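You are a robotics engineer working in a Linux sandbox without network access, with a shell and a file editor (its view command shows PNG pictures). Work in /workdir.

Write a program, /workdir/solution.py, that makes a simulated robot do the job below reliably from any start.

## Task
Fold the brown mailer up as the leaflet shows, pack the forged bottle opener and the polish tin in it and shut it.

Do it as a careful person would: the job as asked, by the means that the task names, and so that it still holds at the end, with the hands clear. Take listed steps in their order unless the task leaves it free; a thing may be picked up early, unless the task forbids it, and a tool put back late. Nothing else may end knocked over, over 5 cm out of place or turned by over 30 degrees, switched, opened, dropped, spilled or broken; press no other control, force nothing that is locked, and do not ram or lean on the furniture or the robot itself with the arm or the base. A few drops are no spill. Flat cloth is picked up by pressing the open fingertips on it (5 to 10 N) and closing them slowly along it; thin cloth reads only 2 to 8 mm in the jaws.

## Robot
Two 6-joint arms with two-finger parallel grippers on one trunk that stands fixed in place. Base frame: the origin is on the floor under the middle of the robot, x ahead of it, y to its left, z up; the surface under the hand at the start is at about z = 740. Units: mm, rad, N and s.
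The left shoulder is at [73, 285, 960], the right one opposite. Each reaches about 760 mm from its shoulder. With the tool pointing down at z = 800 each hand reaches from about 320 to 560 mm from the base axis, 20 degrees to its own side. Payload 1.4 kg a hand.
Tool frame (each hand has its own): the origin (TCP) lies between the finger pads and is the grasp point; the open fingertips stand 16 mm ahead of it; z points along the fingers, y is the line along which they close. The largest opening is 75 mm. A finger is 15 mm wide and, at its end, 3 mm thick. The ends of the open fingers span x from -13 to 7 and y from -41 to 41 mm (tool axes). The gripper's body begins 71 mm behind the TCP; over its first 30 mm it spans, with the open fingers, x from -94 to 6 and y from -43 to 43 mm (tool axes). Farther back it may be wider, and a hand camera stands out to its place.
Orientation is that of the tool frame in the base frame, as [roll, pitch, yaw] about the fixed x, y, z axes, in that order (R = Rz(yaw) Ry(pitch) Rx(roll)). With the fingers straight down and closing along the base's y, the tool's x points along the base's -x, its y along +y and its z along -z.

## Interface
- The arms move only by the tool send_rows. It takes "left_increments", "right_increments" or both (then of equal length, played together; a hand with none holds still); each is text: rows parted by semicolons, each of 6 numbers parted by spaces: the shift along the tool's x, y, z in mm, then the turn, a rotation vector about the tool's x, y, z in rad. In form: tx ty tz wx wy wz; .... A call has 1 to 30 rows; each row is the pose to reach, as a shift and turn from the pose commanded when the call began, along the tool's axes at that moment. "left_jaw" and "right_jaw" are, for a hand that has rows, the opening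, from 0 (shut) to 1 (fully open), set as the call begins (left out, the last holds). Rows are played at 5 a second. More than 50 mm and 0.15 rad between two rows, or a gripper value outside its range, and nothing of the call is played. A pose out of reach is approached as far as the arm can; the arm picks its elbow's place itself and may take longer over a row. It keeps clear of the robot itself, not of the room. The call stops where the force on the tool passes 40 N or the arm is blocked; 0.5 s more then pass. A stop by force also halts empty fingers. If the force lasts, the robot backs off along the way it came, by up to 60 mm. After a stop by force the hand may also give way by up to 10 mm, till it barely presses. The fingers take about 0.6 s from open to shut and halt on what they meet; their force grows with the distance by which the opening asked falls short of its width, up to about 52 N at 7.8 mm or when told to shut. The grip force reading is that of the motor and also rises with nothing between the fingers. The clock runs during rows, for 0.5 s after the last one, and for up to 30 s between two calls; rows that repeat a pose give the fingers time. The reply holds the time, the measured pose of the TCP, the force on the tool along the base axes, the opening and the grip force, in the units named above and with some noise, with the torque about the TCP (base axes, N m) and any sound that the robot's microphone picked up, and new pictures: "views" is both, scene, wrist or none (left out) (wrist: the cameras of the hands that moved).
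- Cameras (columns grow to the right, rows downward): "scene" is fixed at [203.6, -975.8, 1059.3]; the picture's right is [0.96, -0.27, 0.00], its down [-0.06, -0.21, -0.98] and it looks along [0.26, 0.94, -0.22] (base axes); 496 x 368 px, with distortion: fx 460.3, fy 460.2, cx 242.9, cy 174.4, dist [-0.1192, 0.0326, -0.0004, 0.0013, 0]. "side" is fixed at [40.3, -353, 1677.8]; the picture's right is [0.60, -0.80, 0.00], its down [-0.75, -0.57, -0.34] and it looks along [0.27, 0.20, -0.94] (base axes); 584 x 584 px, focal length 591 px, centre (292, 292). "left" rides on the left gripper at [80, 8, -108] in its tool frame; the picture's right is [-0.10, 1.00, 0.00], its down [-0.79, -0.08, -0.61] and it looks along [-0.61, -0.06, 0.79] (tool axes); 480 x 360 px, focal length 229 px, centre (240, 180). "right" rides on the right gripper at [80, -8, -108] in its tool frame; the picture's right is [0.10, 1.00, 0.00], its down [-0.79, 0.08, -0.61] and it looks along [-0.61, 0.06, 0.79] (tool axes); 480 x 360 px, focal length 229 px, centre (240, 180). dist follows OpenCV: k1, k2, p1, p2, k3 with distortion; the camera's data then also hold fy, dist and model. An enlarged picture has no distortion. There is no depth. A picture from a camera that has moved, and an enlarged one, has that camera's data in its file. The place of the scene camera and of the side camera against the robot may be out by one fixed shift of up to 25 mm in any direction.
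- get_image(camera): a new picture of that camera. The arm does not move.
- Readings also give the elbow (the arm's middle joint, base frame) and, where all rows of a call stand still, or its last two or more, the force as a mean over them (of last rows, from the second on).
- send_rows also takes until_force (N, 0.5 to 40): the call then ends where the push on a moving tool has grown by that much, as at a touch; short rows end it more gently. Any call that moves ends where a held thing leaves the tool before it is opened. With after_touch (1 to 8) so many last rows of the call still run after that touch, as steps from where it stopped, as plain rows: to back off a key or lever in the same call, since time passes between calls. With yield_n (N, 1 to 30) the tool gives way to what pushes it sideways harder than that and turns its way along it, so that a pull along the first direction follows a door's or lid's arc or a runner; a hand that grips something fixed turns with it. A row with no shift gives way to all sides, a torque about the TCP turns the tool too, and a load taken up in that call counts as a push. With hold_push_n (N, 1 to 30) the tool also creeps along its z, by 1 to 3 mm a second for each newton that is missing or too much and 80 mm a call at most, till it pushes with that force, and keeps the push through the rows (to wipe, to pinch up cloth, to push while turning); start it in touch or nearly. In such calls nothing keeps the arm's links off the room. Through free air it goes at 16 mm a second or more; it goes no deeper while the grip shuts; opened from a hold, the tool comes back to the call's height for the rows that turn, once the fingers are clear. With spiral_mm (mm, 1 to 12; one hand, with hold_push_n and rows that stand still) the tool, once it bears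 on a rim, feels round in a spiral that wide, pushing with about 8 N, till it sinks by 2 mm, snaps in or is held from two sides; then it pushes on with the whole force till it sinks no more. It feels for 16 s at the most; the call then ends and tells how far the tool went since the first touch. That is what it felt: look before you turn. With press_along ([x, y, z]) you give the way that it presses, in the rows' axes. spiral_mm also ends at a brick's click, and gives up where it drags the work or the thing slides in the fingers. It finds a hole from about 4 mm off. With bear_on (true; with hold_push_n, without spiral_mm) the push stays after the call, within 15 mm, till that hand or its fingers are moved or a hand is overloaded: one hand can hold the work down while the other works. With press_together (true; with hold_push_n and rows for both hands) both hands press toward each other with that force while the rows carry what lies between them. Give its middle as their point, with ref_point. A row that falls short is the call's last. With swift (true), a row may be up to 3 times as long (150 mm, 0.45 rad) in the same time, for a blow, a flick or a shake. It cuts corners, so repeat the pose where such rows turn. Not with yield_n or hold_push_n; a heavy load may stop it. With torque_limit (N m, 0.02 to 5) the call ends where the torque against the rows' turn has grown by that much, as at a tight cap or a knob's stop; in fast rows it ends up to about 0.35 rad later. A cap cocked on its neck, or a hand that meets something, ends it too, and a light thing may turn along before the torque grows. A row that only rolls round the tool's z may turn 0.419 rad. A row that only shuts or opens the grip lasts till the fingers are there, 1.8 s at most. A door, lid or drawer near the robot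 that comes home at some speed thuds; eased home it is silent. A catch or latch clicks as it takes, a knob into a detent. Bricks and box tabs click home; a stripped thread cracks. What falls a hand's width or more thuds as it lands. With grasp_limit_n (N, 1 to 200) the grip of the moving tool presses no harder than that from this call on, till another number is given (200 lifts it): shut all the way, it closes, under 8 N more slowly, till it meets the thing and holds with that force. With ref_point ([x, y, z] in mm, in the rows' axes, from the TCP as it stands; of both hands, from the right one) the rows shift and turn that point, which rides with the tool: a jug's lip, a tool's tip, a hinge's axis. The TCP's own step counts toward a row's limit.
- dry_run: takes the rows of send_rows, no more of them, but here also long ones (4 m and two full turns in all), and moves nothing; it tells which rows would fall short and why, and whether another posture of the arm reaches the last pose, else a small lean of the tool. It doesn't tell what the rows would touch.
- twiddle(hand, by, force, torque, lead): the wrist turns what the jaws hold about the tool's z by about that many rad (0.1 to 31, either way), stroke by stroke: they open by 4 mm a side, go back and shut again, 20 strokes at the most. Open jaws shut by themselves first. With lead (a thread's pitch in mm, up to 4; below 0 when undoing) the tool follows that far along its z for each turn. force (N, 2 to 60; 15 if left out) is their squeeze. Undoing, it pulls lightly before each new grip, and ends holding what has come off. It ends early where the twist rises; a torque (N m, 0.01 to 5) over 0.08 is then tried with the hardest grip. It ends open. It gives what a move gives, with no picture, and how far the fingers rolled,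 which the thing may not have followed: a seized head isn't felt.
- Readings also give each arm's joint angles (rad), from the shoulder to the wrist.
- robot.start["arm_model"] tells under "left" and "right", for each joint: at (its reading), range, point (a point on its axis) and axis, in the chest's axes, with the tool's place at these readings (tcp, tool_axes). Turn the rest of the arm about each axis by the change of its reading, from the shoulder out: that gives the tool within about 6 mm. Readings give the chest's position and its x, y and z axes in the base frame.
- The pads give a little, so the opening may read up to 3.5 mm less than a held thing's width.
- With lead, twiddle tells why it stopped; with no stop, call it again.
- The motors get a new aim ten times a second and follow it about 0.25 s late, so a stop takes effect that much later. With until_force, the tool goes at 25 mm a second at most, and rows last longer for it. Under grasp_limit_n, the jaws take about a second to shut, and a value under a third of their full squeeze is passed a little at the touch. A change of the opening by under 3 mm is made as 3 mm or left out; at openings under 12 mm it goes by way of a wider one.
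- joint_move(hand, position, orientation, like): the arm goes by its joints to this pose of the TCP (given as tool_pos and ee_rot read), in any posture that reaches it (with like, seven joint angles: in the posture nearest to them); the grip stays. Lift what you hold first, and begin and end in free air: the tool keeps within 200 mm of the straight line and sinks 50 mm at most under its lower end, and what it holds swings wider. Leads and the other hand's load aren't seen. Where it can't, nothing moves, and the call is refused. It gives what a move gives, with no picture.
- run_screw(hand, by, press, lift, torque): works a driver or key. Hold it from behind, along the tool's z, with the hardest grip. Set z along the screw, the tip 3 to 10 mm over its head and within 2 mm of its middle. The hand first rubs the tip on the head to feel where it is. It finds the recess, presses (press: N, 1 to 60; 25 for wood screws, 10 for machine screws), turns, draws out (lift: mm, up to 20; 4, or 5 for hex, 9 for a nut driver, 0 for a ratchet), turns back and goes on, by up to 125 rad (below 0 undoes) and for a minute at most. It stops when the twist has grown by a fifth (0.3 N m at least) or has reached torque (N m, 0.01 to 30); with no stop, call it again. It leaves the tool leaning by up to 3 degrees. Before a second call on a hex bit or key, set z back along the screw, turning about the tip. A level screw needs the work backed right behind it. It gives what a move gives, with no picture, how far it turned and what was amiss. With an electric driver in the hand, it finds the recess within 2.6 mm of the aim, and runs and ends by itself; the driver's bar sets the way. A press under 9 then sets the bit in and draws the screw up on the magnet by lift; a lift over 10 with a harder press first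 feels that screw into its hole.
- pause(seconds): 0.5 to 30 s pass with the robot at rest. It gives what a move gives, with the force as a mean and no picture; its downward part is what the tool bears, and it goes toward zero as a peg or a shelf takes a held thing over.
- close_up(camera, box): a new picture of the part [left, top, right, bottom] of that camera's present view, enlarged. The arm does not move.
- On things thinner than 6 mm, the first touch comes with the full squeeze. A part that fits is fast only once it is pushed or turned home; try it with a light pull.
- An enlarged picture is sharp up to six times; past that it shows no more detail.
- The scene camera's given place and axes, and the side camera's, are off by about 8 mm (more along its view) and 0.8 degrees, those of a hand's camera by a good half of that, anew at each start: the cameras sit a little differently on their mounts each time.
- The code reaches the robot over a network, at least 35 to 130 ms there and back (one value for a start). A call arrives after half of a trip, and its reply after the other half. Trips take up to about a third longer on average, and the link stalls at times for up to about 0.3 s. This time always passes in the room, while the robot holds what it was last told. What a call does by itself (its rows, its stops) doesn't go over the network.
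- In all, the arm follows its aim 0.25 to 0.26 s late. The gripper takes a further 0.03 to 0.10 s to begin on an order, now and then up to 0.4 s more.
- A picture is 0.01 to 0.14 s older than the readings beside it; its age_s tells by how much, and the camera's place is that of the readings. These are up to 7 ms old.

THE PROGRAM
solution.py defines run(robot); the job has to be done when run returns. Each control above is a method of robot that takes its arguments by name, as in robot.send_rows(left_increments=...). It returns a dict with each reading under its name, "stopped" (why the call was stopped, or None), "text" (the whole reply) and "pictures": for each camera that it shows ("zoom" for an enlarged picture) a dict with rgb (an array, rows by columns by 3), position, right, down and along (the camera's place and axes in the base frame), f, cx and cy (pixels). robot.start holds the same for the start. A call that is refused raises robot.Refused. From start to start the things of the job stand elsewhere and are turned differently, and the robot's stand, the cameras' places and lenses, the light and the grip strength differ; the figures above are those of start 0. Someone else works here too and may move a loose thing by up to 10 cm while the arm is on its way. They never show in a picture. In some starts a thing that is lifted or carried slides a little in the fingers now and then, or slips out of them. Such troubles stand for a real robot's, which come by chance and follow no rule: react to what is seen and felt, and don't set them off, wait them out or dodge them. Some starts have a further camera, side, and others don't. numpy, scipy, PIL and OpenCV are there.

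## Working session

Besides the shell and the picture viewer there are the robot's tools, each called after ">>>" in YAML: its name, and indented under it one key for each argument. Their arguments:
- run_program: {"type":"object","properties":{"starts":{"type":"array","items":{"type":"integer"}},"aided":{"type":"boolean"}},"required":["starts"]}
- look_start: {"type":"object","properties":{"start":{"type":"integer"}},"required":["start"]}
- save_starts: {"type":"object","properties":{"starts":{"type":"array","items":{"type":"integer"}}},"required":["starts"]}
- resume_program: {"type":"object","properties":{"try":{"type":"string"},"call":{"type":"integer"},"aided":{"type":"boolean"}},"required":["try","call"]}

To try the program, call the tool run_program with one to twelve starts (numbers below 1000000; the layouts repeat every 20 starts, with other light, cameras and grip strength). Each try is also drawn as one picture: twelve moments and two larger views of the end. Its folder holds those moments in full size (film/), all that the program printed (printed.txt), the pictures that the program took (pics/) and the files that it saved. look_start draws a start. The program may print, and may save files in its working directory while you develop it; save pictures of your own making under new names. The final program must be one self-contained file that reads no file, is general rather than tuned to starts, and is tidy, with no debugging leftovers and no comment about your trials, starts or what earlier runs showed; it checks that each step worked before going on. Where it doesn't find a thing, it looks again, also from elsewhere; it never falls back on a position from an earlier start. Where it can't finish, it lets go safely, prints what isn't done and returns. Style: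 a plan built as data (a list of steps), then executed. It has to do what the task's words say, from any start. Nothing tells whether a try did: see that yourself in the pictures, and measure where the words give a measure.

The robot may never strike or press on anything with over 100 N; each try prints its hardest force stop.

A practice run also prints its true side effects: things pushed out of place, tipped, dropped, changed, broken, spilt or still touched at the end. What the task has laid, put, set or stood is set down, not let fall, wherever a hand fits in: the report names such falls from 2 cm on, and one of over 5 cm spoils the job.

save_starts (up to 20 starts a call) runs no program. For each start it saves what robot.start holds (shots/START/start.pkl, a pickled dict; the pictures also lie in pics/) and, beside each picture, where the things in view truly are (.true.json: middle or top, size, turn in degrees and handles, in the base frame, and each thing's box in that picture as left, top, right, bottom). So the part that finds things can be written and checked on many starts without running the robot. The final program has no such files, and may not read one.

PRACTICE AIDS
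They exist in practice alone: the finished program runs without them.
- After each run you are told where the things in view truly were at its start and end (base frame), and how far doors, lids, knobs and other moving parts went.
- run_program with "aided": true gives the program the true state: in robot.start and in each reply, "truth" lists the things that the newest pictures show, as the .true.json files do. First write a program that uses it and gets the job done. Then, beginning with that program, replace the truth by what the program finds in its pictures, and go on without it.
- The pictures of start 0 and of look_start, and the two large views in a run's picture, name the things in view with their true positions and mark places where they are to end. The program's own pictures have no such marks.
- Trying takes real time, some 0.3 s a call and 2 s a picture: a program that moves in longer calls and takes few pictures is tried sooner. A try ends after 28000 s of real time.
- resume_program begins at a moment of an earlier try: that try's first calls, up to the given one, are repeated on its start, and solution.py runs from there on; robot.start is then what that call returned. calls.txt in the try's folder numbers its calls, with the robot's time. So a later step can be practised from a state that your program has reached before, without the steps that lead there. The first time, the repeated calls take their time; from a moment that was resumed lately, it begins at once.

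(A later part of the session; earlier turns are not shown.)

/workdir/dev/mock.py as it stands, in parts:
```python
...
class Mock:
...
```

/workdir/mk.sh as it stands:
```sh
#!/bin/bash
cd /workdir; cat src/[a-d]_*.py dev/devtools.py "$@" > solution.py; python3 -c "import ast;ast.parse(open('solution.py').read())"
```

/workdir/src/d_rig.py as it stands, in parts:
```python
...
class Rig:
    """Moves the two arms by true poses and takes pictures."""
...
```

```bash
cd /workdir; cat src/c_vision.py src/d_rig.py
```

```text
# ---------------------------------------------------------------- pictures

def camera_pose(picture):
    return pose(np.array([picture['right'], picture['down'], picture['along']]).T, picture['position'])


def sample(image, xy):
    """Image values at these pixels; NaN outside."""
    flat = xy.reshape(-1, xy.shape[-2], 2).astype(np.float32)
    values = cv2.remap(image, flat, None, cv2.INTER_LINEAR, borderMode=cv2.BORDER_CONSTANT, borderValue=np.nan)
    return values.reshape(xy.shape[:-1])


class View:
    """A hand camera's picture, with the arm's joint angles when it was taken."""

    def __init__(self, hand, q, width, picture):
        self.hand, self.q = hand, q
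        self.f, self.centre = picture['f'], np.array([picture['cx'], picture['cy']]) - 0.5
        rgb = cv2.GaussianBlur(picture['rgb'].astype(np.float32), (0, 0), 0.8)
        total = rgb.sum(-1) + 30
        own = self.hand_mask(camera_mount(hand), width, total.shape)
        self.brown, self.green, self.light = (np.where(own, np.nan, a).astype(np.float32) for a in (
            (rgb[..., 0] - rgb[..., 2]) / total, (2 * rgb[..., 1] - rgb[..., 0] - rgb[..., 2]) / total, total / 3))

    def hand_mask(self, mount, width, shape):
        """The pixels that the gripper itself may cover."""
        mask = np.zeros(shape, np.uint8)
        for part in gripper_parts(width)[:5]:
            hull = cv2.convexHull(self.project(mount, part)[0].round().astype(np.int32))
            cv2.fillConvexPoly(mask, hull, 1)
        return cv2.dilate(mask, cv2.getStructuringElement(cv2.MORPH_ELLIPSE, (31, 31))) > 0

    def project(self, camera, points):
        d = (points - camera[:3, 3]) @ camera[:3, :3]
        return self.f * d[..., :2] / np.maximum(d[..., 2:], 1) + self.centre, d[..., 2]

    def flatten(self, image, camera, points):
        """What the picture shows at these points of the room."""
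        xy, depth = self.project(camera, points)
        return np.where(depth > 20, sample(image, np.clip(xy, -9, 9999)), np.nan)


def camera_mount(hand):
    s = SIDE[hand]
    axes = np.array([[-0.0974 * s, 0.9952, 0], [-0.787, -0.077 * s, -0.6122], [-0.6093, -0.0596 * s, 0.7907]])
    return pose(Rotation.from_matrix(axes.T).as_matrix(), (80, 8 * s, -108))


def gripper_parts(width):
    """Corner points of the gripper's convex parts in the tool frame: fingers, body, motor, camera."""
    def slab(x0, x1, y0, y1, z):
        return [(x, y, z) for x in (x0, x1) for y in (y0, y1)]
    w = width / 2
    parts = []
    for s in (1, -1):
        tip, waist = slab(-7, 6.5, s * w, s * (w + 2.5), 16), slab(-28, 7, s * w, s * (w + 7.5), -7)
        parts += [tip + waist, waist + slab(-62, 7, s * w, s * (w + 27), -42) + slab(-75, 7, s * w, s * (w + 27), -62)]
    parts.append(slab(-94, 7, -46, 46, -58) + slab(-94, 7, -46, 46, -80))
    parts.append(slab(-92, -14, -31, 31, -80) + slab(-76, -14, -31, 31, -200))
    parts.append(slab(70, 102, -22, 22, -100) + slab(70, 102, -22, 22, -134))
    return [np.array(part, float) for part in parts]


def table_grid(step):
    x, y = np.meshgrid(np.arange(60, 820, step), np.arange(-600, 600, step), indexing='ij')
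    return np.stack([x, y, np.full(x.shape, TABLE_Z)], -1)


def table_tint(brown):
    """Brownness of the bare table and of the card, from values that hold both."""
    values = brown[np.isfinite(brown)]
    table = np.percentile(values, 25)
    card = values[values > table + 0.06]
    return table, np.median(card) if len(card) > 50 else table + 0.1


def search_blank(view, camera):
    """Rough place of the flat blank by its shape, and how well that fits."""
    step = 6
    grid = table_grid(step)
    brown = view.flatten(view.brown, camera, grid)
    if np.isfinite(brown).sum() < 1000:
        return None, 0.0
    table, card = table_tint(brown)
    vote = np.nan_to_num(np.clip((brown - (table + card) / 2) / (card - table) * 4, -1, 1)).astype(np.float32)
    vote = cv2.copyMakeBorder(vote, 50, 50, 50, 50, cv2.BORDER_CONSTANT, value=0)
    x, y = np.meshgrid(*[np.arange(-50, 51) * step] * 2, indexing='ij')
    shape = on_blank(x, y).astype(np.float32)
    shape = 1.8 * shape - 0.8 * cv2.dilate(shape, cv2.getStructuringElement(cv2.MORPH_ELLIPSE, (13, 13)))
    best = (0.0, None)
    for yaw in range(-180, 180, 4):
        turned = cv2.warpAffine(shape, cv2.getRotationMatrix2D((50, 50), yaw, 1), (101, 101))
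        _, score, _, (col, row) = cv2.minMaxLoc(cv2.matchTemplate(vote, turned, cv2.TM_CCORR))
        if score > best[0]:
            best = (score, on_table(*grid[row, col, :2], yaw))
    return best[1], best[0] / np.abs(shape).sum()


def find_edges(view, camera, points, normals, reach):
    """For outline points of card against the table, the nearest such edge in the picture."""
    xy, depth = view.project(camera, points)
    along = view.project(camera, points + np.cross((0, 0, 1), normals))[0] - xy
    across = along[:, ::-1] * (1, -1) / (np.linalg.norm(along, axis=1)[:, None] + 1e-9)
    across *= np.sign(((view.project(camera, points + normals)[0] - xy) * across).sum(1))[:, None]
    offsets = np.arange(-reach - 3, reach + 3.01, 0.5)
    lines = np.clip(xy[:, None] + offsets[None, :, None] * across[:, None], -9, 9999)
    brown = sample(view.brown, lines)
    drop = brown[:, :-6] - brown[:, 6:]
    seen = (depth > 30) & np.isfinite(drop[:, len(offsets) // 2 - 3])
    drop, offsets, rows = np.nan_to_num(drop), offsets[3:-3], np.arange(len(xy))
    k = (drop * (1 - 0.3 * np.abs(offsets) / reach)).argmax(1)
    found = seen & (drop[rows, k] > 0.035) & (k > 2) & (k < len(offsets) - 3)
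    k = np.clip(k, 3, len(offsets) - 4)
    weights = np.stack([np.maximum(drop[rows, k + j] - 0.6 * drop[rows, k], 0) for j in range(-3, 4)], 1)
    offset = offsets[k] + weights @ (np.arange(-3, 4) * 0.5) / (weights.sum(1) + 1e-9)
    return seen, found, xy + offset[:, None] * across, across


def fit_camera(view, camera, reach):
    """Pose of the camera in the flat blank's frame and the root of its information, or None."""
    x = np.zeros(6)
    for span, scale in ((30, 8), (30, 6), (20, 4), (10, 2), (6, 1), (4, 0.5), (3, 0.5)):
        if span > reach:
            continue
        now = camera @ nudge(x)
        points = FLAT_POINTS.copy()
        points[:, 2] = np.where(((now[:3, 3] - points) * FLAT_NORMALS).sum(1) > 0, 0.8, CARD)
        seen, found, xy, across = find_edges(view, now, points, FLAT_NORMALS, span)
        if found.sum() < 40:
            return None
        points, xy, across = points[found], xy[found], across[found]
        fit = least_squares(lambda x: np.r_[((view.project(camera @ nudge(x), points)[0] - xy) * across).sum(1),
                                            x * scale / 30], x, loss='cauchy', f_scale=scale, max_nfev=15)
        x = fit.x
    good = (np.abs(fit.fun[:-6]) < 0.8).sum()
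    if good < max(50, 0.7 * seen.sum()):
        return None
    spread = np.linalg.inv(fit.jac.T @ fit.jac) + 0.3 ** 2 * np.eye(6)
    return camera @ nudge(x), np.linalg.cholesky(np.linalg.inv(spread)).T


# ---------------------------------------------------------------- the robot

class Arm:
    """One arm: what it reads, what it was told, and how the true arm differs from its readings."""

    SAG = np.array([0, 0.03, 0.13, 0.4, 0.6, 0.6])
    STIFFNESS = np.array([240, 280, 240, 20, 15, 13.0])
    # Expected sizes: camera mount (6), joint offsets in degrees (6), further sag in degrees per N m (6), foot (6).
    SPREAD = np.array([5, 5, 5, 1.5, 1.5, 1.5, 1, 1, 1, 4, 2, 2, 0.01, 0.03, 0.05, 0.12, 0.3, 0.5, 12, 12, 8, 3, 3, 0.1])

    def __init__(self, hand):
        self.hand = hand
        self.errors = np.zeros(24)
        self.q = self.read = self.told = self.aim = self.width = self.force = None
        self.load = np.zeros(3)

    def let_be(self):
        """After a stop, the command is what the arm reads."""
        self.told, self.aim, self.load = self.read, self.q, np.zeros(3)

    def update(self, reply):
        h = self.hand
        self.read = pose(Rotation.from_euler('xyz', reply[h + '_ee_rot']).as_matrix(), reply[h + '_tool_pos'])
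        self.q = np.delete(reply[h + '_joint angles'], 2)
        self.width = reply[h + '_width']
        self.force = np.array(reply.get(h + '_mean force', reply[h + '_contact_force']))

    def bend(self, torques, errors):
        return np.radians(errors[6:12] + (self.SAG + errors[12:18]) * torques)

    def foot(self, errors):
        at = shift(60, 300 * SIDE[self.hand], 920)
        return at @ nudge(errors[18:]) @ inv(at)

    def tool(self, q=None, errors=None, torques=None):
        """True pose of the tool at these readings."""
        q = self.q if q is None else q
        errors = self.errors if errors is None else errors
        torques = gravity_torques(self.hand, q) if torques is None else torques
        return self.foot(errors) @ fk(self.hand, q + self.bend(torques, errors))

    def camera(self, q=None, errors=None, torques=None):
        errors = self.errors if errors is None else errors
        return self.tool(q, errors, torques) @ camera_mount(self.hand) @ nudge(errors[:6])

    def joints_for(self, T, near=None):
        """The readings at which the tool truly is at T, or None."""
        near = self.q if near is None else near
        true, short = ik(self.hand, inv(self.foot(self.errors)) @ T, near, limited=False)
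        q = true - self.bend(gravity_torques(self.hand, true), self.errors)
        return q if short < 0.3 and joint_room(q) > 0.015 else None

    def levers(self, q):
        """Joint torques in N m for each newton at the fingertips."""
        frames, axes, points = chain(self.hand, q)
        return np.cross(axes, apply(frames[-1] @ TOOL_ZERO, (0, 0, TIP)) - points) / 1000

    def straining(self, q, load):
        """The command under which the soft arm stays at q while its fingertips push with this force."""
        return q + (1 / self.STIFFNESS + np.radians(self.SAG)) * (self.levers(q) @ load)

    def strain(self):
        return self.STIFFNESS * (ik(self.hand, self.told, self.q)[0] - self.q)

    def push(self):
        """The force with which the fingertips push, from how far the joints trail their command."""
        weights = np.array([0.2, 0.2, 0.2, 1, 1, 1])
        return np.linalg.lstsq(self.levers(self.q) * weights[:, None], self.strain() * weights, rcond=None)[0]

    def fingertip(self):
        torques = gravity_torques(self.hand, self.q) - self.levers(self.q) @ self.push()
        return apply(self.tool(torques=torques), (0, 0, TIP))


class Rig:
    """Moves the two arms by true poses and takes pictures."""

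    def __init__(self, robot):
        self.robot = robot
        self.arms = {hand: Arm(hand) for hand in HANDS}
        self.take(robot.start)
        for arm in self.arms.values():
            arm.let_be()

    def take(self, reply):
        self.reply = reply
        for arm in self.arms.values():
            arm.update(reply)
        return reply

    def views(self):
        """The hand cameras' pictures of the last reply."""
        pictures = self.reply.get('pictures') or {}
        return [View(h, self.arms[h].q, self.arms[h].width, pictures[h]) for h in HANDS if h in pictures]

    def look(self, hand):
        self.take(self.robot.get_image(camera=hand))
        return self.views()[0]

    def line(self, hand, goals, step=25.0, turn=6.0):
        """Rows that take the tool on straight lines through these goals: true poses, or poses with a push."""
        arm = self.arms[hand]
        q, load = arm.aim, arm.load
        rows, last = [], arm.tool(q)
        for goal in goals:
            T, push = goal if isinstance(goal, tuple) else (goal, np.zeros(3))
            move = inv(last) @ T
            n = max(1, int(0.99 + max(np.linalg.norm(move[:3, 3]) / step, np.linalg.norm(push - load) / 5,
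                                      np.degrees(np.linalg.norm(logr(move[:3, :3]))) / turn)))
            for s in np.arange(1, n + 1) / n:
                q = arm.joints_for(between(last, T, s), q)
                if q is None:
                    raise Failed(f'the {hand} hand does not reach {T[:3, 3].round()}')
                rows.append((q, load + (push - load) * s))
            last, load = T, push
        return rows

    def swing(self, hand, goals):
        """Rows that take the arm through these postures."""
        rows, last = [], self.arms[hand].aim
        for q in goals:
            fine = [fk(hand, last + (q - last) * s) for s in np.linspace(0, 1, 9)]
            moves = [inv(a) @ b for a, b in zip(fine, fine[1:])]
            n = int(8 * max(max(np.linalg.norm(m[:3, 3]) / 36, np.linalg.norm(logr(m[:3, :3])) / 0.12) for m in moves)) + 1
            rows += [(last + (q - last) * (i + 1) / n, np.zeros(3)) for i in range(n)]
            last = q
        return rows

    def play(self, rows, jaws=None, rest=1, look=False, **options):
        """Plays rows for one hand or both; tells whether they ran to their end."""
        n = max(map(len, rows.values())) + rest
        rows = {h: r + r[-1:] * (n - len(r)) for h, r in rows.items()}
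        for first in range(0, n, 30):
            call = dict(options)
            for hand in rows:
                arm, part = self.arms[hand], rows[hand][first:first + 30]
                poses = [fk(hand, arm.straining(*row)) for row in part]
                call[hand + '_increments'] = '; '.join(
                    '%.3f %.3f %.3f %.5f %.5f %.5f' % (*T[:3, 3], *logr(T[:3, :3])) for T in inv(arm.told) @ poses)
                if jaws and hand in jaws and first == 0:
                    call[hand + '_jaw'] = min(1.0, jaws[hand] / 75)
                arm.told, (arm.aim, arm.load) = poses[-1], part[-1]
            if look and first + 30 >= n:
                call['views'] = 'wrist'
            reply = self.take(self.robot.send_rows(**call))
            if reply['stopped'] or 'out of reach' in reply['text']:
                for hand in rows:
                    self.arms[hand].let_be()
                return False
        return True

    def move(self, hand, *goals, step=25.0, turn=6.0, jaw=None, **options):
        return self.play({hand: self.line(hand, goals, step, turn)}, None if jaw is None else {hand: jaw}, **options)


class Calibration:
    """Finds each arm's errors from its camera's views of the flat blank."""

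    def __init__(self, arms):
        self.arms = arms
        self.places = []
        self.sightings = []

    def add(self, view, camera, weight):
        self.sightings.append((view.hand, view.q, gravity_torques(view.hand, view.q), len(self.places) - 1,
                               inv(camera), weight))

    def misfits(self, hand, errors, places):
        arm, blanks = self.arms[hand], [inv(on_table(*p)) for p in places]
        return [weight @ twist(seen @ blanks[k] @ arm.camera(q, errors, torques))
                for h, q, torques, k, seen, weight in self.sightings if h == hand]

    def solve(self):
        """Gauss-Newton steps on both arms' errors and the blank's places; views that fit badly count less."""
        for _ in range(4):
            x = np.r_[self.arms['left'].errors, self.arms['right'].errors, np.ravel(self.places)]
            spread = np.r_[Arm.SPREAD, Arm.SPREAD, np.full(len(x) - 48, 1e3)]
            A, b = [np.diag(1 / spread)], [np.r_[-x[:48] / spread[:48], np.zeros(len(x) - 48)]]
            for i, hand in enumerate(HANDS):
                def misfit(y):
                    return np.ravel(self.misfits(hand, y[24 * i:24 * i + 24], y[48:].reshape(-1, 3)))
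                r = misfit(x)
                J = np.zeros((len(r), len(x)))
                for k in [*range(24 * i, 24 * i + 24), *range(48, len(x))]:
                    J[:, k] = (misfit(x + 0.01 * np.eye(len(x))[k]) - r) / 0.01
                size = np.linalg.norm(r.reshape(-1, 6), axis=1)
                trust = np.repeat(1 / np.sqrt(1 + (size / max(6, 2 * np.median(np.r_[size, 0]))) ** 2), 6)
                A.append(J * trust[:, None])
                b.append(-r * trust)
            x += np.linalg.lstsq(np.vstack(A), np.concatenate(b), rcond=None)[0]
            self.arms['left'].errors, self.arms['right'].errors = x[:24], x[24:48]
            self.places = list(x[48:].reshape(-1, 3))
```

```bash
cd /workdir; cat dev/devtools.py dev/x5.py dev/x6.py dev/e5.py dev/mock.py dev/shapes.py sheet.py
```

```text
import pickle, os, time
np.set_printoptions(suppress=True,precision=1,linewidth=170)
class Spy:
    def __init__(s,robot): s._r=robot; s.start=robot.start; s.Refused=robot.Refused; s.log=[('start',{},robot.start,'')]; s.n=0; s.tag=''
    def __getattr__(s,name):
        f=getattr(s._r,name)
        def g(**k):
            s.n+=1
            r=f(**k); s.log.append((name,k,r,s.tag))
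            if r.get('stopped') or 'out of reach' in r['text']: say('  !!',s.n,r.get('stopped'),[x for x in r['text'].split('\n') if 'reach' in x])
            for x in r['text'].split('\n'):
                if 'sound' in x or 'click' in x or 'thud' in x or 'heard' in x: say('  ~~',s.n,x)
            return r
        return g
    def save(s): pickle.dump(s.log,open('log.pkl','wb'))
def say(*a):
    with open('say.txt','a') as f: print(*a,file=f)
def truths(r): return {t['name'].replace('brown mailer ',''):t for t in r.get('truth') or []}
def truth_line(r):
    T=truths(r); m=T.get('brown mailer')
    return (str(m['centre'])+' yaw %g tilt %g | '%(m['yaw'],m['tilt']) if m else '')+', '.join('%s %.0f'%(k.replace('left ','L').replace('right ','R').replace(' wall',''),t['now']) for k,t in sorted(T.items()) if 'now' in t and abs(t['now'])>.9)
def zoom(spy,cams,cam,pt,size):
    p=cams[cam]; d=np.array(pt,float)-p['position']; z=d@p['along']
    x=p['f']*(d@p['right'])/z+p['cx'];y=p['f']*(d@p['down'])/z+p['cy'];w=p['f']*size/z/2
    H,W=p['rgb'].shape[:2]
    return spy.close_up(camera=cam,box=[int(max(0,x-w)),int(max(0,y-w*H/W)),int(min(W,x+w)),int(min(H,y+w*H/W))])
def resume(spy,path):
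    rig=Rig(spy); n,arms,places,sight,cams=pickle.load(open(path,'rb'))[:5]
    for h,a in rig.arms.items(): a.errors=arms[h]['errors']; a.told=arms[h]['told']; a.aim=arms[h].get('aim',ik(h,a.told,a.q)[0]); a.load=arms[h].get('load',np.zeros(3))
    spy.n=n; cal=Calibration(rig.arms); cal.places=places; cal.sightings=sight
    return rig,cal,cams
def checkpoint(spy,rig,cal,cams,name):
    pickle.dump((spy.n,{h:vars(a) for h,a in rig.arms.items()},cal.places,cal.sightings,cams),open(name+'.pkl','wb')); say('checkpoint',name,spy.n)
def unit(v): return np.array(v,float)/np.linalg.norm(v)
def aim(z,x):
    z=unit(z); x=unit(np.array(x,float)-z*(z@np.array(x,float))); return np.array([x,np.cross(z,x),z]).T
def tip(B,R,p): return B@pose(R,np.array(p,float)-16*R[:,2]+(0,0,6.7*abs(R[2,0])+2.4*abs(R[2,1])))
def sind(a): return np.sin(np.radians(a))
def cosd(a): return np.cos(np.radians(a))
def where(rig,B,h): return apply(inv(B),rig.arms[h].fingertip())
def goto(rig,poses,jaws=None,**k):
    for h,T in poses.items():
        if rig.arms[h].joints_for(T) is None: raise Failed('%s no reach %s %s'%(h,T[:3,3].round(),ik(h,T,rig.arms[h].q,False)[0].round(2).tolist()))
    return rig.play({h:rig.swing(h,[rig.arms[h].joints_for(T)]) for h,T in poses.items()},jaws=jaws,**k)
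PIV={'front wall':(0,-56.4),'back wall':(0,56.4),'left outer wall':(-98.2,0),'right outer wall':(98.2,0)}
def truth_place(r):
    T=truths(r); m=T.get('brown mailer')
    if not m: return None
    P=[((0,0),m['centre'][:2])]+[(p,T[k]['pivot'][:2]) for k,p in PIV.items() if k in T]
    f=least_squares(lambda x:np.r_[np.ravel([apply(on_table(*x),(*p,0))[:2]-q for p,q in P]),x[2]-m['yaw']],[*m['centre'][:2],m['yaw']])
    return f.x
class X:
    """Experiment context: box frame from the truth."""
    def __init__(s,robot,path,origin=(350,-43,-95)):
        s.spy=Spy(robot); s.rig,s.cal,s.cams=resume(s.spy,path); st=pickle.load(open(path,'rb'))
        s.off=on_table(*s.cal.places[0])@inv(on_table(*origin)); s.B=st[5] if len(st)>5 else on_table(*s.cal.places[0]); s.a=st[6] if len(st)>6 else {}
    def snap(s,tag,pt=(0,0,40),size=420,cam='scene',hands=HANDS,follow=True):
        s.spy.tag=tag; r=zoom(s.spy,s.cams,cam,apply(s.B,pt),size); p=truth_place(r)
        for k,t in truths(r).items():
            if 'now' in t: s.a[k]=t['now']
        say(tag,*['%s%s%s'%(h[0],where(s.rig,s.B,h).round(),(s.B[:3,:3].T@s.rig.arms[h].push()).round()) for h in hands],truth_line(r))
        if p is not None and follow and truths(r)['brown mailer']['tilt']<2: s.B=s.off@on_table(*p)
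    def st(s,h,tag=''): say(tag,h,where(s.rig,s.B,h),'push',s.B[:3,:3].T@s.rig.arms[h].push(),'read',-s.B[:3,:3].T@s.rig.arms[h].force,s.rig.arms[h].width)
    def T(s,R,*p): return tip(s.B,R,p) if len(p)==3 else (tip(s.B,R,p[:3]),s.B[:3,:3]@np.array(p[3:],float))
    def go(s,h,R,*p,jaw=None): return goto(s.rig,{h:s.T(R,*p)},None if jaw is None else {h:jaw})
    def path(s,h,R,*ps,**k): return s.rig.move(h,*[s.T(R,*p) for p in ps],**k)
    def press(s,h,R,u,v,f=(0,0,-22),top=3): s.path(h,R,(u,v,top+6),(u,v,top),(u,v,top,0,0,-4),(u,v,top,*f),step=12,rest=2); s.st(h,'press')
    def keep(s,name):
        pickle.dump((s.spy.n,{h:vars(a) for h,a in s.rig.arms.items()},s.cal.places,s.cal.sightings,s.cams,s.B,s.a),open(name+'.pkl','wb')); say('checkpoint',name,s.spy.n)
def lean(du,dv,cam):
    """Tool whose wrist leans du degrees toward +u and dv toward +v; the camera stands at bearing cam (0 = +u, 90 = +v)."""
    return aim((-np.tan(np.radians(du)),-np.tan(np.radians(dv)),-1),(cosd(cam),sind(cam),0))
def rest_of(a): return max(0,.57*(a-12))
def push_arc(a,rest,k,re=52.6,depth=12):
    """(outward, up, force outward, force up) of a fingertip that holds a flap at angle a."""
    M=k*np.radians(max(0,a-max(rest,rest_of(a))))*1000
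    if a<=90: o,w,r=re*cosd(a)+1.5*sind(a)+3.5,max(1,1.5+re*sind(a)-1.5*cosd(a)-depth),re
    else: r=re-depth; o,w=r*cosd(a)+4*sind(a),1.5+r*sind(a)-1.5*cosd(a)
    T=M/r; R=T*.7*abs(cosd(a))*(1 if a<90 else 0)
    return o,w,-T*sind(a)-R*cosd(a),T*cosd(a)-R*sind(a)
def run(robot):
    x=X(robot,'/workdir/runs/008_start4/state.pkl'); rig=x.rig
    try:
        RH=lean(40,20,-60); U=-25
        x.go('left',lean(0,0,180),-130,-116,60,jaw=0); x.go('right',RH,160,5,80,jaw=0); x.go('right',RH,10,5,30); x.press('right',RH,10,5,(0,-5,-24))
        for lu,lv,P,top in ((0,0,10,18),(0,0,16,18),(0,-10,10,18),(0,-10,16,18),(-20,0,16,18),(-20,-10,16,18),(0,-18,16,18),(0,-6,16,62)):
            RW=lean(lu,lv,180)
            x.path('left',RW,(U,-116,30),(U,-116,6),(U,-116,0,0,0,-2),step=12,rest=2); x.st('left')
            x.path('left',RW,(U,-110,0,0,4,-2),step=3,rest=2); x.st('left')
            arc=lambda a,f,r=55:(U,-56.4-r*cosd(a),52.6*sind(a),0,f*cosd(a*.5),-f*sind(a*.5)+(3 if a else -1))
            x.path('left',RW,arc(0,P),step=5,rest=2); x.st('left')
            x.path('left',RW,*[arc(a,P*min(1,1.5-a/60)) for a in (4,10,18,28,40,52,62) if a<=top],step=15,rest=1); x.snap('%s'%((lu,lv,P),),hands=['left'])
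            x.path('left',RW,(U,-120,52*sind(top)),step=20,rest=0)
        x.snap('released',hands=['left'])
        x.path('left',RW,(-25,-112,15),(-25,-95,20),(-25,-80,30),step=10,rest=1); x.snap('again',hands=['left'])
        for v in (-58,-40):
            x.path('left',RW,(-25,v,30),step=10,rest=3); x.st('left'); x.snap('at %d'%v,hands=[])
            x.path('left',RW,(-25,-105,30),step=15,rest=1); x.snap('back',hands=[])
        x.keep('b')
    finally: x.spy.save()
def run(robot):
    x=X(robot,'/workdir/runs/022_start4/b.pkl'); rig=x.rig
    try:
        RH=lean(40,20,-60); RW=lean(-20,-6,180); U=-10
        x.path('right',RH,(10,5,3),(10,5,25),(45,30,25),step=12); x.press('right',RH,45,30,(0,-3,-22))
        rest=34
        def P(a,rest):
            o,w,fo,fw=push_arc(a,rest,.4); return (U,-56.4-o,w,0,-fo,fw)
        x.path('left',RW,(U,-112,25),P(rest-4,rest),step=12)
        for top in (90,120,150,172,180):
            x.path('left',RW,*[P(a,rest) for a in np.linspace(rest,top,int((top-rest)/9)+2)],step=15,rest=2); x.st('left'); x.snap('at %d'%top,(0,-40,30),300,hands=[])
            rest=max(rest,rest_of(x.a.get('front wall',top)))
            x.path('left',RW,*[P(a,rest) for a in np.linspace(top,rest-20,int((top-rest)/14)+2)],step=15,rest=1); x.snap('back',(0,-40,30),300,hands=[])
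            rest=x.a.get('front wall',rest)
        x.spy.pause(seconds=30); x.snap('30 s',hands=[])
        x.keep('c')
    finally: x.spy.save()
def calibrate(rig):
    cal=Calibration(rig.arms)
    def go(poses):
        rig.play({h:rig.swing(h,[rig.arms[h].joints_for(T)]) for h,T in poses.items()},rest=2,look=True)
        return rig.views()
    def mirror(x,y,z,yaw,pitch,roll,y0=0):
        return {h:pose(rz(-s*yaw)@ry(-pitch)@rx(-s*roll)@DOWN,(x,y0+s*y,z)) for h,s in SIDE.items()}
    views=go(mirror(300,170,1020,25,5,0))+go(mirror(380,230,980,80,0,0))
    found=[]
    for v in views:
        C=rig.arms[v.hand].camera(v.q); B,score=search_blank(v,C)
        f=fit_camera(v,inv(B)@C,30) if B is not None else None
        say(v.hand,place_of(B),round(score,2),f is not None)
        if f: found.append((score,v,B,f))
    found.sort(key=lambda a:-a[0])
    cal.places.append(place_of(found[0][2]))
    for score,v,B,f in found:
        if abs(wrap(place_of(B)[2]-cal.places[0][2]))<20: cal.add(v,*f)
    cal.solve()
    mid=apply(on_table(*cal.places[0]),(0,40,0)); x0=np.clip(mid[0],300,450); y0=mid[1]*.7
    for x,y,z,yaw,pitch,roll in [(0,150,130,60,0,0),(40,130,110,110,10,-10),(0,140,100,20,-5,30),(-40,150,110,-30,10,20),(20,130,120,70,30,-25),(20,140,120,0,25,0),(-20,130,90,90,-20,20),(0,130,90,45,0,0)]:
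        P=mirror(x0+x,y,740+z,yaw,pitch,roll,y0); P={h:T for h,T in P.items() if rig.arms[h].joints_for(T) is not None}
        if not P: continue
        for v in go(P):
            B=on_table(*cal.places[0]); C=inv(B)@rig.arms[v.hand].camera(v.q)
            f=fit_camera(v,C,20)
            if f: cal.add(v,*f)
            say(v.hand,twist(inv(C)@f[0]) if f else None)
        cal.solve()
    say(cal.places,'\n',rig.arms['left'].errors,'\n',rig.arms['right'].errors)
    return cal
def run(robot):
    spy=Spy(robot)
    try:
        rig=Rig(spy); cal=calibrate(rig)
        pickle.dump((spy.n,{h:vars(a) for h,a in rig.arms.items()},cal.places,cal.sightings,robot.start['pictures']),open('state.pkl','wb'))
    finally: spy.save()
"""Kinematic stand-in for the robot: lints a dev program for reach and clearances."""
import sys,pickle,glob,runpy,os,numpy as np
from scipy.spatial.transform import Rotation
G=runpy.run_path('/workdir/solution.py'); globals().update({k:v for k,v in G.items() if not k.startswith('__')})
exec(open('/workdir/dev/shapes.py').read())
class Mock:
    class Refused(Exception): pass
    def __init__(s,r):
        s.q={h:np.delete(r[h+'_joint angles'],2) for h in HANDS}; s.T={h:fk(h,s.q[h]) for h in HANDS}; s.w={h:r[h+'_width'] for h in HANDS}; s.pics=r.get('pictures') or {}; s.n=0; s.t=0; s.start=s.reply()
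    def reply(s):
        r={'stopped':None,'text':'','pictures':{},'t':s.t}
        for h in HANDS:
            r.update({h+'_tool_pos':s.T[h][:3,3],h+'_ee_rot':Rotation.from_matrix(s.T[h][:3,:3]).as_euler('xyz'),h+'_joint angles':np.insert(s.q[h],2,0),h+'_width':s.w[h],h+'_contact_force':[0,0,40],h+'_finger_force':0})
        return r
    def send_rows(s,**k):
        s.n+=1; rows={h:[np.array(x.split(),float) for x in k[h+'_increments'].split(';')] for h in HANDS if h+'_increments' in k}
        T0=dict(s.T); worst={}
        for h in rows:
            if h+'_jaw' in k: s.w[h]=k[h+'_jaw']*75
        for i in range(len(next(iter(rows.values())))):
            s.t+=.2
            for h in rows:
                T=T0[h]@pose(rotv(rows[h][i][3:]),rows[h][i][:3]); d=inv(s.T[h])@T
                if np.linalg.norm(d[:3,3])>50 or np.linalg.norm(logr(d[:3,:3]))>.15: print(s.n,'ROW TOO LONG',h,i)
                s.T[h]=T; s.q[h],e=ik(h,T,s.q[h])
                if e>1: worst['reach '+h]=-e
            S={h:spheres(h,s.q[h],s.w[h]) for h in HANDS}
            for name,d in [('arms',gap(S['left'],S['right']))]+[('plate '+h,plate_gap(S[h])) for h in rows]:
                if d<(24 if name=='arms' else 8): worst[name]=min(worst.get(name,99),round(d))
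        s.t+=.6
        if worst: print('call',s.n,worst,{h:s.T[h][:3,3].round() for h in rows})
        return s.reply()
    def __getattr__(s,n): return lambda **k:s.reply()
d=sorted(glob.glob('/workdir/runs/%s*'%sys.argv[1]))[-1]; L=pickle.load(open(d+'/log.pkl','rb'))
os.makedirs('/tmp/m',exist_ok=True); os.chdir('/tmp/m')
if os.path.exists('say.txt'): os.remove('say.txt')
m=Mock(L[int(sys.argv[2])][2])
try: run(m)
except G['Failed'] as e:
    import traceback; print('FAILED',e,[f.line[:150] for f in traceback.extract_tb(e.__traceback__) if f.name=='run'])
print('ok',m.n,'calls',round(m.t),'s')
def hand_spheres(width):
    w=width/2; S=[]
    for s in (1,-1):
        S+=[(x,s*(w+1),13,3) for x in (-4,4)]+[(x,s*(w+3),0,4.5) for x in (-17,-7,3)]+[(x,s*(w+6),-17,7) for x in (-30,-15,0)]+[(x,s*(w+13),-42,13) for x in (-50,-28,-6)]
    S+=[(x,y,-69,11) for x in np.linspace(-83,-4,5) for y in np.linspace(-35,35,5)]
    S+=[(-44,0,z,32) for z in (-105,-135,-166)]
    S+=[(x,0,z,r) for x,z,r in ((0,-100,12),(25,-104,12),(50,-108,12),(72,-112,16),(90,-117,18))]
    return np.array(S,float)
def spheres(h,q,width):
    frames,axes,points=chain(h,q); T=frames[-1]@TOOL_ZERO; H=hand_spheres(width)
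    S=[np.c_[apply(T,H[:,:3]),H[:,3]]]
    for a,b,r,n in ((points[1],points[2],42,6),(points[2],apply(frames[2],(140,0,324)),42,3),(apply(frames[2],(140,0,324)),points[3],32,7),(points[3],points[4],38,3)):
        S.append(np.c_[np.linspace(a,b,n),np.full(n,r)])
    return np.vstack(S+[np.r_[apply(frames[3],(399,0,379)),30]])
def gap(A,B): return (np.linalg.norm(A[:,None,:3]-B[None,:,:3],axis=2)-A[:,None,3]-B[None,:,3]).min()
def plate_gap(S):
    S=S[S[:,2]<960]
    return (np.hypot(np.maximum(S[:,0]-160,0),np.maximum(S[:,2]-856,0))-S[:,3]).min()
import sys,pickle,glob,cv2,numpy as np
def sheet(run,cols=4,sel=None,w=470,cams=None):
    d=sorted(glob.glob('/workdir/runs/%s*'%run))[-1]; L=pickle.load(open(d+'/log.pkl','rb')); ims=[]
    for i,(n,k,r,tag) in enumerate(L):
        if i==0: continue
        for c,p in (r.get('pictures') or {}).items():
            if cams and c not in cams: continue
            im=p['rgb'][:,:,::-1].astype('f4'); im=np.clip(im*125/im.mean()*.85,0,255).astype('u1'); s=w/im.shape[1]; im=cv2.resize(im,None,fx=s,fy=s,interpolation=cv2.INTER_AREA)
            H=int(w*.75); o=np.zeros((H,w,3),'u1'); a=max(0,(im.shape[0]-H)//2); im=im[a:a+H]; o[:im.shape[0],:im.shape[1]]=im[:,:w]
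            cv2.putText(o,'%d %s'%(len(ims),tag),(3,14),0,.5,(0,255,255),1); ims.append(o)
    print(d,len(ims))
    if sel: ims=[ims[i] for i in sel if -len(ims)<=i<len(ims)]
    while len(ims)%cols: ims.append(ims[0]*0)
    cv2.imwrite('/workdir/w/o.png',np.vstack([np.hstack(ims[i:i+cols]) for i in range(0,len(ims),cols)]))
if __name__=='__main__':
    a=sys.argv; sheet(a[1],int(a[2]) if len(a)>2 else 4,list(eval(a[3])) if len(a)>3 and a[3] else None,int(a[4]) if len(a)>4 else 400,a[5].split(',') if len(a)>5 else None)
```

```bash
cd /workdir; cat runs/022_start4/say.txt; tail -5 runs/022_start4/calls.txt; ls runs/022_start4 start0/pics w; cat shots/4/pics/000_side.true.json | head -c 3500
```

```text
press right [6.  2.8 6.8] push [  4.1  -3.8 -20.9] read [ -1.9 -10.1 -27.5] 0.0
 left [ -24.8 -115.8    0.8] push [-0.1 -0.  -2.9] read [ 0.3  0.1 -3.4] 0.0
 left [ -25.3 -112.2    0.9] push [ 0.2  4.7 -3.4] read [-1.4  4.7 -1.9] 0.0
 left [ -27.9 -113.3    0.7] push [ 0.6 10.7 -2.2] read [-3.8  8.3  1.6] 0.0
(0, 0, 10) l[-18. -76.  23.][-0.  1. -1.] [350.0, -43.0, 741.0] yaw -95 tilt 0 | 
 left [ -25.9 -117.3    0.1] push [-0.1  0.1 -2. ] read [ 1.4  1.7 -6.6] 0.0
 left [ -27.3 -111.6    0.1] push [ 0.4  4.3 -2.2] read [ 2.5  7.  -3.7] 0.0
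 left [ -31.4 -115.2   -0.1] push [ 1.2 17.1 -1.5] read [ 3.3 16.6  0.3] 0.0
(0, 0, 16) l[ -31. -113.   16.][ 1. 17.  0.] [350.0, -43.0, 741.0] yaw -95 tilt 0 | front 18
 left [ -24.8 -117.4    0.9] push [ 0.   0.5 -2.9] read [-0.4 -0.2 -5.1] 0.0
 left [ -26.2 -110.9    1. ] push [ 0.   4.2 -3. ] read [-1.1  4.  -0.5] 0.0
 left [ -27.9 -112.1    0.8] push [ 0.4 10.4 -2. ] read [-0.7  8.8 -0.3] 0.0
(0, -10, 10) l[ -29. -110.   16.][ 1. 10.  1.] [349.0, -43.0, 741.0] yaw -95 tilt 0 | front 21
 left [ -25.8 -114.1    1.5] push [ 0.1 -0.4 -2.8] read [ 2.   1.2 -2.5] 0.0
 left [ -27.3 -110.8    1. ] push [ 0.4  4.6 -3.2] read [-1.3  5.6 -2.3] 0.0
 left [ -32.  -114.     1.4] push [ 1.3 17.6 -3.5] read [ 2.2 16.1  0.5] 0.0
(0, -10, 16) l[ -32. -110.   18.][ 1. 17. -2.] [349.0, -43.0, 741.0] yaw -95 tilt 0 | front 25
 left [ -27.7 -115.1    3.7] push [ 1.7 -0.1 -5.9] read [ 0.4  0.5 -1.4] 0.0
 left [ -29.1 -111.5    4.2] push [ 2.5  4.6 -8.4] read [ 2.4  7.1 -1.2] 0.0
 left [ -33.5 -114.5    6.8] push [  5.5  17.7 -15.7] read [ 0.8 15.   0.9] 0.0
(-20, 0, 16) l[ -34. -110.   21.][ 4. 17. -9.] [349.0, -43.0, 741.0] yaw -95 tilt 0 | front 29
 left [ -26.7 -116.2    3.7] push [ 1.4  0.8 -5.8] read [ 1.   1.2 -6.3] 0.0
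 left [ -29.1 -110.5    2.6] push [ 1.7  4.7 -4.8] read [ 1.9  7.4 -4.2] 0.0
 left [ -34.  -113.8    2.6] push [ 3.9 18.5 -8.8] read [-0.  14.4 -0.9] 0.0
(-20, -10, 16) l[ -34. -107.   20.][ 4. 17. -8.] [349.0, -42.0, 741.0] yaw -95 tilt 0 | front 33
  !! 51 None ["left hand out of reach, approached as far as the arm can: row 4 (row 4: the arm would meet the robot's body; short by 4.0 mm and 0.14 rad)"]
 left [ -23.3 -115.7   28.1] push [-0.   0.3 -0.9] read [0.9 0.6 0.2] 0.0
  !! 52 None ["left hand out of reach, approached as far as the arm can: row 2 (row 2: the arm would meet the robot's body; short by 4.0 mm and 0.017 rad)"]
 left [ -23.6 -114.5   27.2] push [ 0.   0.4 -1.3] read [ 2.7  1.3 -1.1] 0.0
 left [-18.5 -66.7  22.3] push [ 0.1  0.9 -1.1] read [ 0.2 -0.7 -0. ] 0.0
(0, -18, 16) l[-19. -63.  41.][ 1.  1. -2.] [349.0, -42.0, 741.0] yaw -95 tilt 0 | front 12
  !! 56 None ["left hand out of reach, approached as far as the arm can: row 3 (row 3: the arm would meet the robot's body; short by 4.0 mm and 0.017 rad)"]
 left [ -24.9 -117.1    1. ] push [-0.1  0.5 -3.2] read [-0.3  0.7 -3.1] 0.0
 left [ -25.  -111.1    1.1] push [ 0.4  4.7 -3.3] read [ 2.9  6.6 -2. ] 0.0
 left [ -28.7 -112.7    2.8] push [ 0.9 17.2 -5. ] read [-1.4 13.7 -0.9] 0.0
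(0, -6, 16) l[-26. -76.  44.][1. 4. 4.] [349.0, -42.0, 741.0] yaw -95 tilt 0 | front 73
released l[ -24. -119.   42.][ 0. -1.  6.] [349.0, -42.0, 741.0] yaw -95 tilt 0 | front 35
again l[-24. -94.  27.][-1.  4.  0.] [349.0, -42.0, 741.0] yaw -95 tilt 0 | front 52
 left [-25.4 -87.8  33.5] push [-1.   8.9 -8.9] read [-0.2 10.5 -9.2] 0.0
at -58 [349.0, -42.0, 741.0] yaw -95 tilt 0 | front 61
back [349.0, -42.0, 741.0] yaw -95 tilt 0 | front 35
 left [ -26.1 -100.8   34.6] push [ -2.5  16.1 -11.6] read [ -2.7  16.6 -11.1] 0.0
at -40 [349.0, -42.0, 741.0] yaw -95 tilt 0 | front 43
back [349.0, -42.0, 741.0] yaw -95 tilt 0 | front 34
checkpoint b 73
69 110.5 s close_up
70 113.1 s send_rows
71 113.2 s close_up
72 114.9 s send_rows
73 115.0 s close_up
runs/022_start4:
b.pkl
calls.txt
film
film.png
log.pkl
pics
printed.txt
say.txt
solution.py

start0/pics:
000_left.json
000_left.png
000_right.json
000_right.png
000_scene.json
000_scene.png
000_side.json
000_side.png

w:
dry.py
dry2.py
dry3.py
fit.py
flat.py
grip.py
kin.py
kp.py
lay.py
look.py
m_scene0.png
m_scene1.png
m_side0.png
m_side1.png
model.py
model2.py
o.png
outline.py
rect.png
rect_s.png
s0_left.png
s0_right.png
s0_scene.png
s0_side.png
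s1.py
scan.py
z_b.png
z_b1.png
z_b2.png
z_b3.png
z_b4.png
z_blank.png
z_l.png
z_l1.png
z_l2.png
z_l3.png
z_leaf.png
z_op.png
z_tin.png
{"time_s": 0.0, "things": [{"name": "brown mailer", "centre": [350.0, -43.0, 741.0], "size": [196.0, 113.0, 3.0], "yaw": -95.0, "tilt": 0, "foot_top_z": [740.0, 743.0], "box": [141, 264, 286, 404]}, {"name": "forged bottle opener", "centre": [582.0, -356.0, 750.0], "size": [133.0, 38.0, 21.0], "yaw": -98.0, "tilt": 0, "foot_top_z": [740.0, 761.0], "box": [434, 298, 507, 369]}, {"name": "brown mailer inside", "top": [354.0, -43.0, 743.0], "size": [152.0, 86.0], "yaw": -95.0}, {"name": "polish tin", "centre": [524.0, 154.0, 750.0], "size": [50.0, 50.0, 20.0], "yaw": -44.0, "tilt": 0, "foot_top_z": [740.0, 760.0], "box": [168, 155, 200, 188]}, {"name": "brown mailer left inner wall", "centre": [365.0, 141.0, 741.0], "handles": [[366.0, 159.0, 741.0]], "moves": "turns", "axis": [1.0, -0.08, 0.0], "pivot": [363.0, 115.0, 741.0], "now": 0.0, "shut_open": [90.0, 0.0], "box": [93, 221, 163, 291]}, {"name": "brown mailer right inner wall", "centre": [335.0, -227.0, 741.0], "handles": [[333.0, -245.0, 741.0]], "moves": "turns", "axis": [-1.0, 0.08, 0.0], "pivot": [337.0, -201.0, 741.0], "now": 0.0, "shut_open": [90.0, 0.0], "box": [267, 376, 339, 451]}, {"name": "brown mailer left wall top", "centre": [362.0, 111.0, 741.0], "moves": "turns", "axis": [1.0, -0.08, 0.0], "pivot": [362.0, 108.0, 741.0], "now": 0.0, "shut_open": [90.0, 0.0], "box": [115, 241, 166, 293]}, {"name": "brown mailer right wall top", "centre": [337.0, -197.0, 741.0], "moves": "turns", "axis": [-1.0, 0.08, 0.0], "pivot": [338.0, -194.0, 741.0], "now": 0.0, "shut_open": [90.0, 0.0], "box": [264, 373, 315, 430]}, {"name": "brown mailer left front ear", "centre": [278.0, 83.0, 741.0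], "handles": [[284.0, 102.0, 741.0]], "moves": "turns", "axis": [1.0, -0.08, 0.0], "pivot": [274.0, 58.0, 741.0], "now": -0.0, "shut_open": [90.0, 0.0], "box": [102, 300, 141, 343]}, {"name": "brown mailer left outer wall", "centre": [360.0, 82.0, 741.0], "moves": "turns", "axis": [1.0, -0.08, 0.0], "pivot": [358.0, 55.0, 741.0], "now": -0.0, "shut_open": [90.0, 0.0], "box": [116, 241, 192, 317]}, {"name": "brown mailer right front ear", "centre": [259.0, -156.0, 741.0], "handles": [[261.0, -176.0, 741.0]], "moves": "turns", "axis": [-1.0, 0.08, 0.0], "pivot": [259.0, -131.0, 741.0], "now": -0.0, "shut_open": [90.0, 0.0], "box": [211, 404, 257, 444]}, {"name": "brown mailer right outer wall", "centre": [340.0, -168.0, 741.0], "moves": "turns", "axis": [-1.0, 0.08, 0.0], "pivot": [342.0, -141.0, 741.0], "now": -0.0, "shut_open": [90.0, 0.0], "box": [236, 347, 314, 429]}, {"name": "brown mailer left back ear", "centre": [441.0, 70.0, 741.0], "handles": [[439.0, 90.0, 741.0]], "moves": "turns", "axis": [1.0, -0.08, 0.0], "pivot": [441.0, 45.0, 741.0], "now": 0.0, "shut_open": [90.0, 0.0], "box": [173, 228, 216, 263]}]}
```

View /workdir/start0/pics/000_side.png

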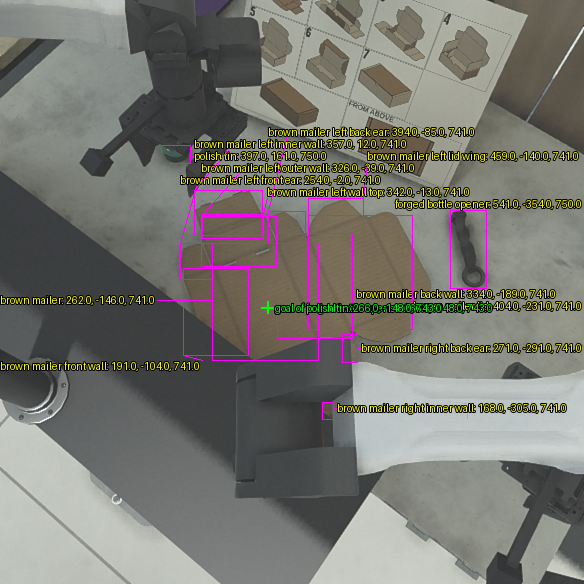

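```bash
cd /workdir; python3 - <<'E'
s=open('dev/devtools.py').read()
s=s.replace("""    rig=Rig(spy); n,arms,places,sight,cams=pickle.load(open(path,'rb'))[:5]
""","""    n,arms,places,sight,cams=pickle.load(open(path,'rb'))[:5]
    if 'left_joint angles' not in spy.start: spy.start=spy.pause(seconds=.5); n+=1
    rig=Rig(spy)
""")
open('dev/devtools.py','w').write(s)
s=open('dev/mock.py').read()
s=s.replace("m=Mock(L[int(sys.argv[2])][2])","i=int(sys.argv[2])\nwhile 'left_joint angles' not in L[i][2]: i-=1\nm=Mock(L[i][2])")
open('dev/mock.py','w').write(s)
E
./mk.sh dev/x6.py; python3 dev/mock.py 022 -1
```

```text
ok 13 calls 40 s
```

>>> resume_program:
  try: "022_start4"
  call: 73
  aided: true

```text
start 4: the program ran to its end; ended at 179 s after 25 calls; force stops 2, the hardest at 53 N; side effects: wares box is still touched; wares box front is still touched; picture: runs/023_start4/film.png
truly, at the start (base frame, mm): brown mailer middle [350.0, -43.0, 741.0], turned -95.0 degrees; forged bottle opener middle [582.0, -356.0, 750.0], turned -98.0 degrees; brown mailer inside top [354.0, -43.0, 743.0], turned -95.0 degrees; polish tin middle [524.0, 154.0, 750.0], turned -44.0 degrees; brown mailer left inner wall middle [365.0, 141.0, 741.0], turned to 0.0 degrees (shut 90.0, open 0.0); brown mailer right inner wall middle [335.0, -227.0, 741.0], turned to 0.0 degrees (shut 90.0, open 0.0); brown mailer left wall top middle [362.0, 111.0, 741.0], turned to 0.0 degrees (shut 90.0, open 0.0); brown mailer right wall top middle [337.0, -197.0, 741.0], turned to 0.0 degrees (shut 90.0, open 0.0); brown mailer left front ear middle [278.0, 83.0, 741.0], turned to -0.0 degrees (shut 90.0, open 0.0); brown mailer left outer wall middle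 [360.0, 82.0, 741.0], turned to -0.0 degrees (shut 90.0, open 0.0); brown mailer right front ear middle [259.0, -156.0, 741.0], turned to -0.0 degrees (shut 90.0, open 0.0); brown mailer right outer wall middle [340.0, -168.0, 741.0], turned to -0.0 degrees (shut 90.0, open 0.0); brown mailer left back ear middle [441.0, 70.0, 741.0], turned to 0.0 degrees (shut 90.0, open 0.0)
truly, at the end (base frame, mm): brown mailer middle [349.0, -43.0, 741.0], turned -95.0 degrees; forged bottle opener middle [582.0, -356.0, 750.0], turned -98.0 degrees; brown mailer inside top [353.0, -43.0, 743.0], turned -95.0 degrees; polish tin middle [524.0, 154.0, 750.0], turned -44.0 degrees; brown mailer front wall middle [318.0, -40.0, 750.0], turned to 161.0 degrees (shut 90.0, open 0.0); brown mailer right outer wall middle [338.0, -167.0, 742.0], turned to 0.2 degrees (shut 90.0, open 0.0); brown mailer back wall middle [432.0, -50.0, 742.0], turned to 0.2 degrees (shut 90.0, open 0.0); brown mailer right back ear middle [420.0, -169.0, 742.0], turned to 0.0 degrees (shut 90.0, open 0.0); brown mailer right front ear middle [300.0, -138.0, 773.0], turned to -78.8 degrees (shut 90.0, open 0.0); brown mailer left front ear middle [318.0, 60.0, 773.0], turned to -78.8 degrees (shut 90.0, open 0.0); brown mailer right wall top middle [335.0, -197.0, 742.0], turned to 0.0 degrees (shut 90.0, open 0.0); brown mailer left outer wall middle [361.0, 82.0, 742.0], turned to 0.1 degrees (shut 90.0, open 0.0); brown mailer right inner wall middle [333.0, -226.0, 742.0], turned to 0.0 degrees (shut 90.0, open 0.0); brown mailer left wall top middle [363.0, 112.0, 742.0], turned to -0.0 degrees (shut 90.0, open 0.0); brown mailer lid middle [513.0, -58.0, 742.0], turned to -0.3 degrees (shut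 90.0, open 0.0); brown mailer right lid wing middle [505.0, -163.0, 742.0], turned to 0.0 degrees (shut 90.0, open 0.0)
truly, parts that move: brown mailer left inner wall turns from 90 (shut) to 0 (open) degrees: 0 at the start, 0 to 0 on the way, -0 at the end; brown mailer right inner wall turns from 90 (shut) to 0 (open) degrees: 0 at the start, 0 to 0 on the way, 0 at the end; brown mailer left wall top turns from 90 (shut) to 0 (open) degrees: 0 at the start, 0 to 0 on the way, -0 at the end; brown mailer right wall top turns from 90 (shut) to 0 (open) degrees: 0 at the start, 0 to 0 on the way, 0 at the end; brown mailer left front ear turns from 90 (shut) to 0 (open) degrees: -0 at the start, -78.9 to -0 on the way, -78.8 at the end; brown mailer left outer wall turns from 90 (shut) to 0 (open) degrees: -0 at the start, -0 to 0.1 on the way, 0.1 at the end; brown mailer right front ear turns from 90 (shut) to 0 (open) degrees: -0 at the start, -78.9 to -0 on the way, -78.8 at the end; brown mailer right outer wall turns from 90 (shut) to 0 (open) degrees: -0 at the start, -0 to 0.2 on the way, 0.2 at the end
```

```bash
cd /workdir; cat runs/023_start4/say.txt; python3 sheet.py 023 4 '' 400
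```

```text
press right [42.9 28.7  7. ] push [  1.9  -2.2 -20.7] read [  0.6  -4.  -23.1] 0.0
 left [-11.5 -58.   44. ] push [0.  4.9 1.4] read [3.4 7.7 0.2] 0.0
at 90 [348.0, -42.0, 741.0] yaw -95 tilt 0 | front 95
back [348.0, -42.0, 741.0] yaw -95 tilt 0 | front 48
 left [-10.7 -25.5  41.8] push [-0.1  4.9 -2.4] read [ 1.9  6.1 -1. ] 0.0
at 120 [348.0, -42.0, 741.0] yaw -95 tilt 0 | front 132
back [348.0, -42.0, 741.0] yaw -95 tilt 0 | front 68
 left [ -8.6 -15.4  30.5] push [  0.8   5.3 -13.1] read [  1.7   7.5 -20.9] 0.0
at 150 [348.0, -42.0, 741.0] yaw -95 tilt 0 | front 149, Lfront ear -35, Rfront ear -35
back [348.0, -42.0, 741.0] yaw -95 tilt 0 | front 79, Lfront ear -18, Rfront ear -18
 left [-11.2 -12.3  16.4] push [  2.    2.1 -18.5] read [  2.6   5.6 -30.7] 0.0
at 172 [348.0, -42.0, 741.0] yaw -95 tilt 0 | front 162, Lfront ear -79, Rfront ear -79
back [348.0, -42.0, 741.0] yaw -95 tilt 0 | front 88, Lfront ear -39, Rfront ear -39
  !! 93 stopped in row 15 (left hand): the force on the tool passed its limit at 45 N (the readings are from after the stop); the commanded pose is now the measured one []
 left [-10.  -16.6  16.1] push [ 0.   0.1 -0.4] read [  6.    5.9 -41.4] 0.0
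at 180 [349.0, -42.0, 741.0] yaw -95 tilt 0 | front 161, Lfront ear -78, Rfront ear -78
  !! 95 stopped in row 4 (left hand): the force on the tool passed its limit at 53 N (the readings are from after the stop); the commanded pose is now the measured one []
back [349.0, -42.0, 741.0] yaw -95 tilt 0 | front 162, Lfront ear -78, Rfront ear -78
30 s [349.0, -43.0, 741.0] yaw -95 tilt 0 | front 161, Lfront ear -79, Rfront ear -79
checkpoint c 98
/workdir/runs/023_start4 11
```

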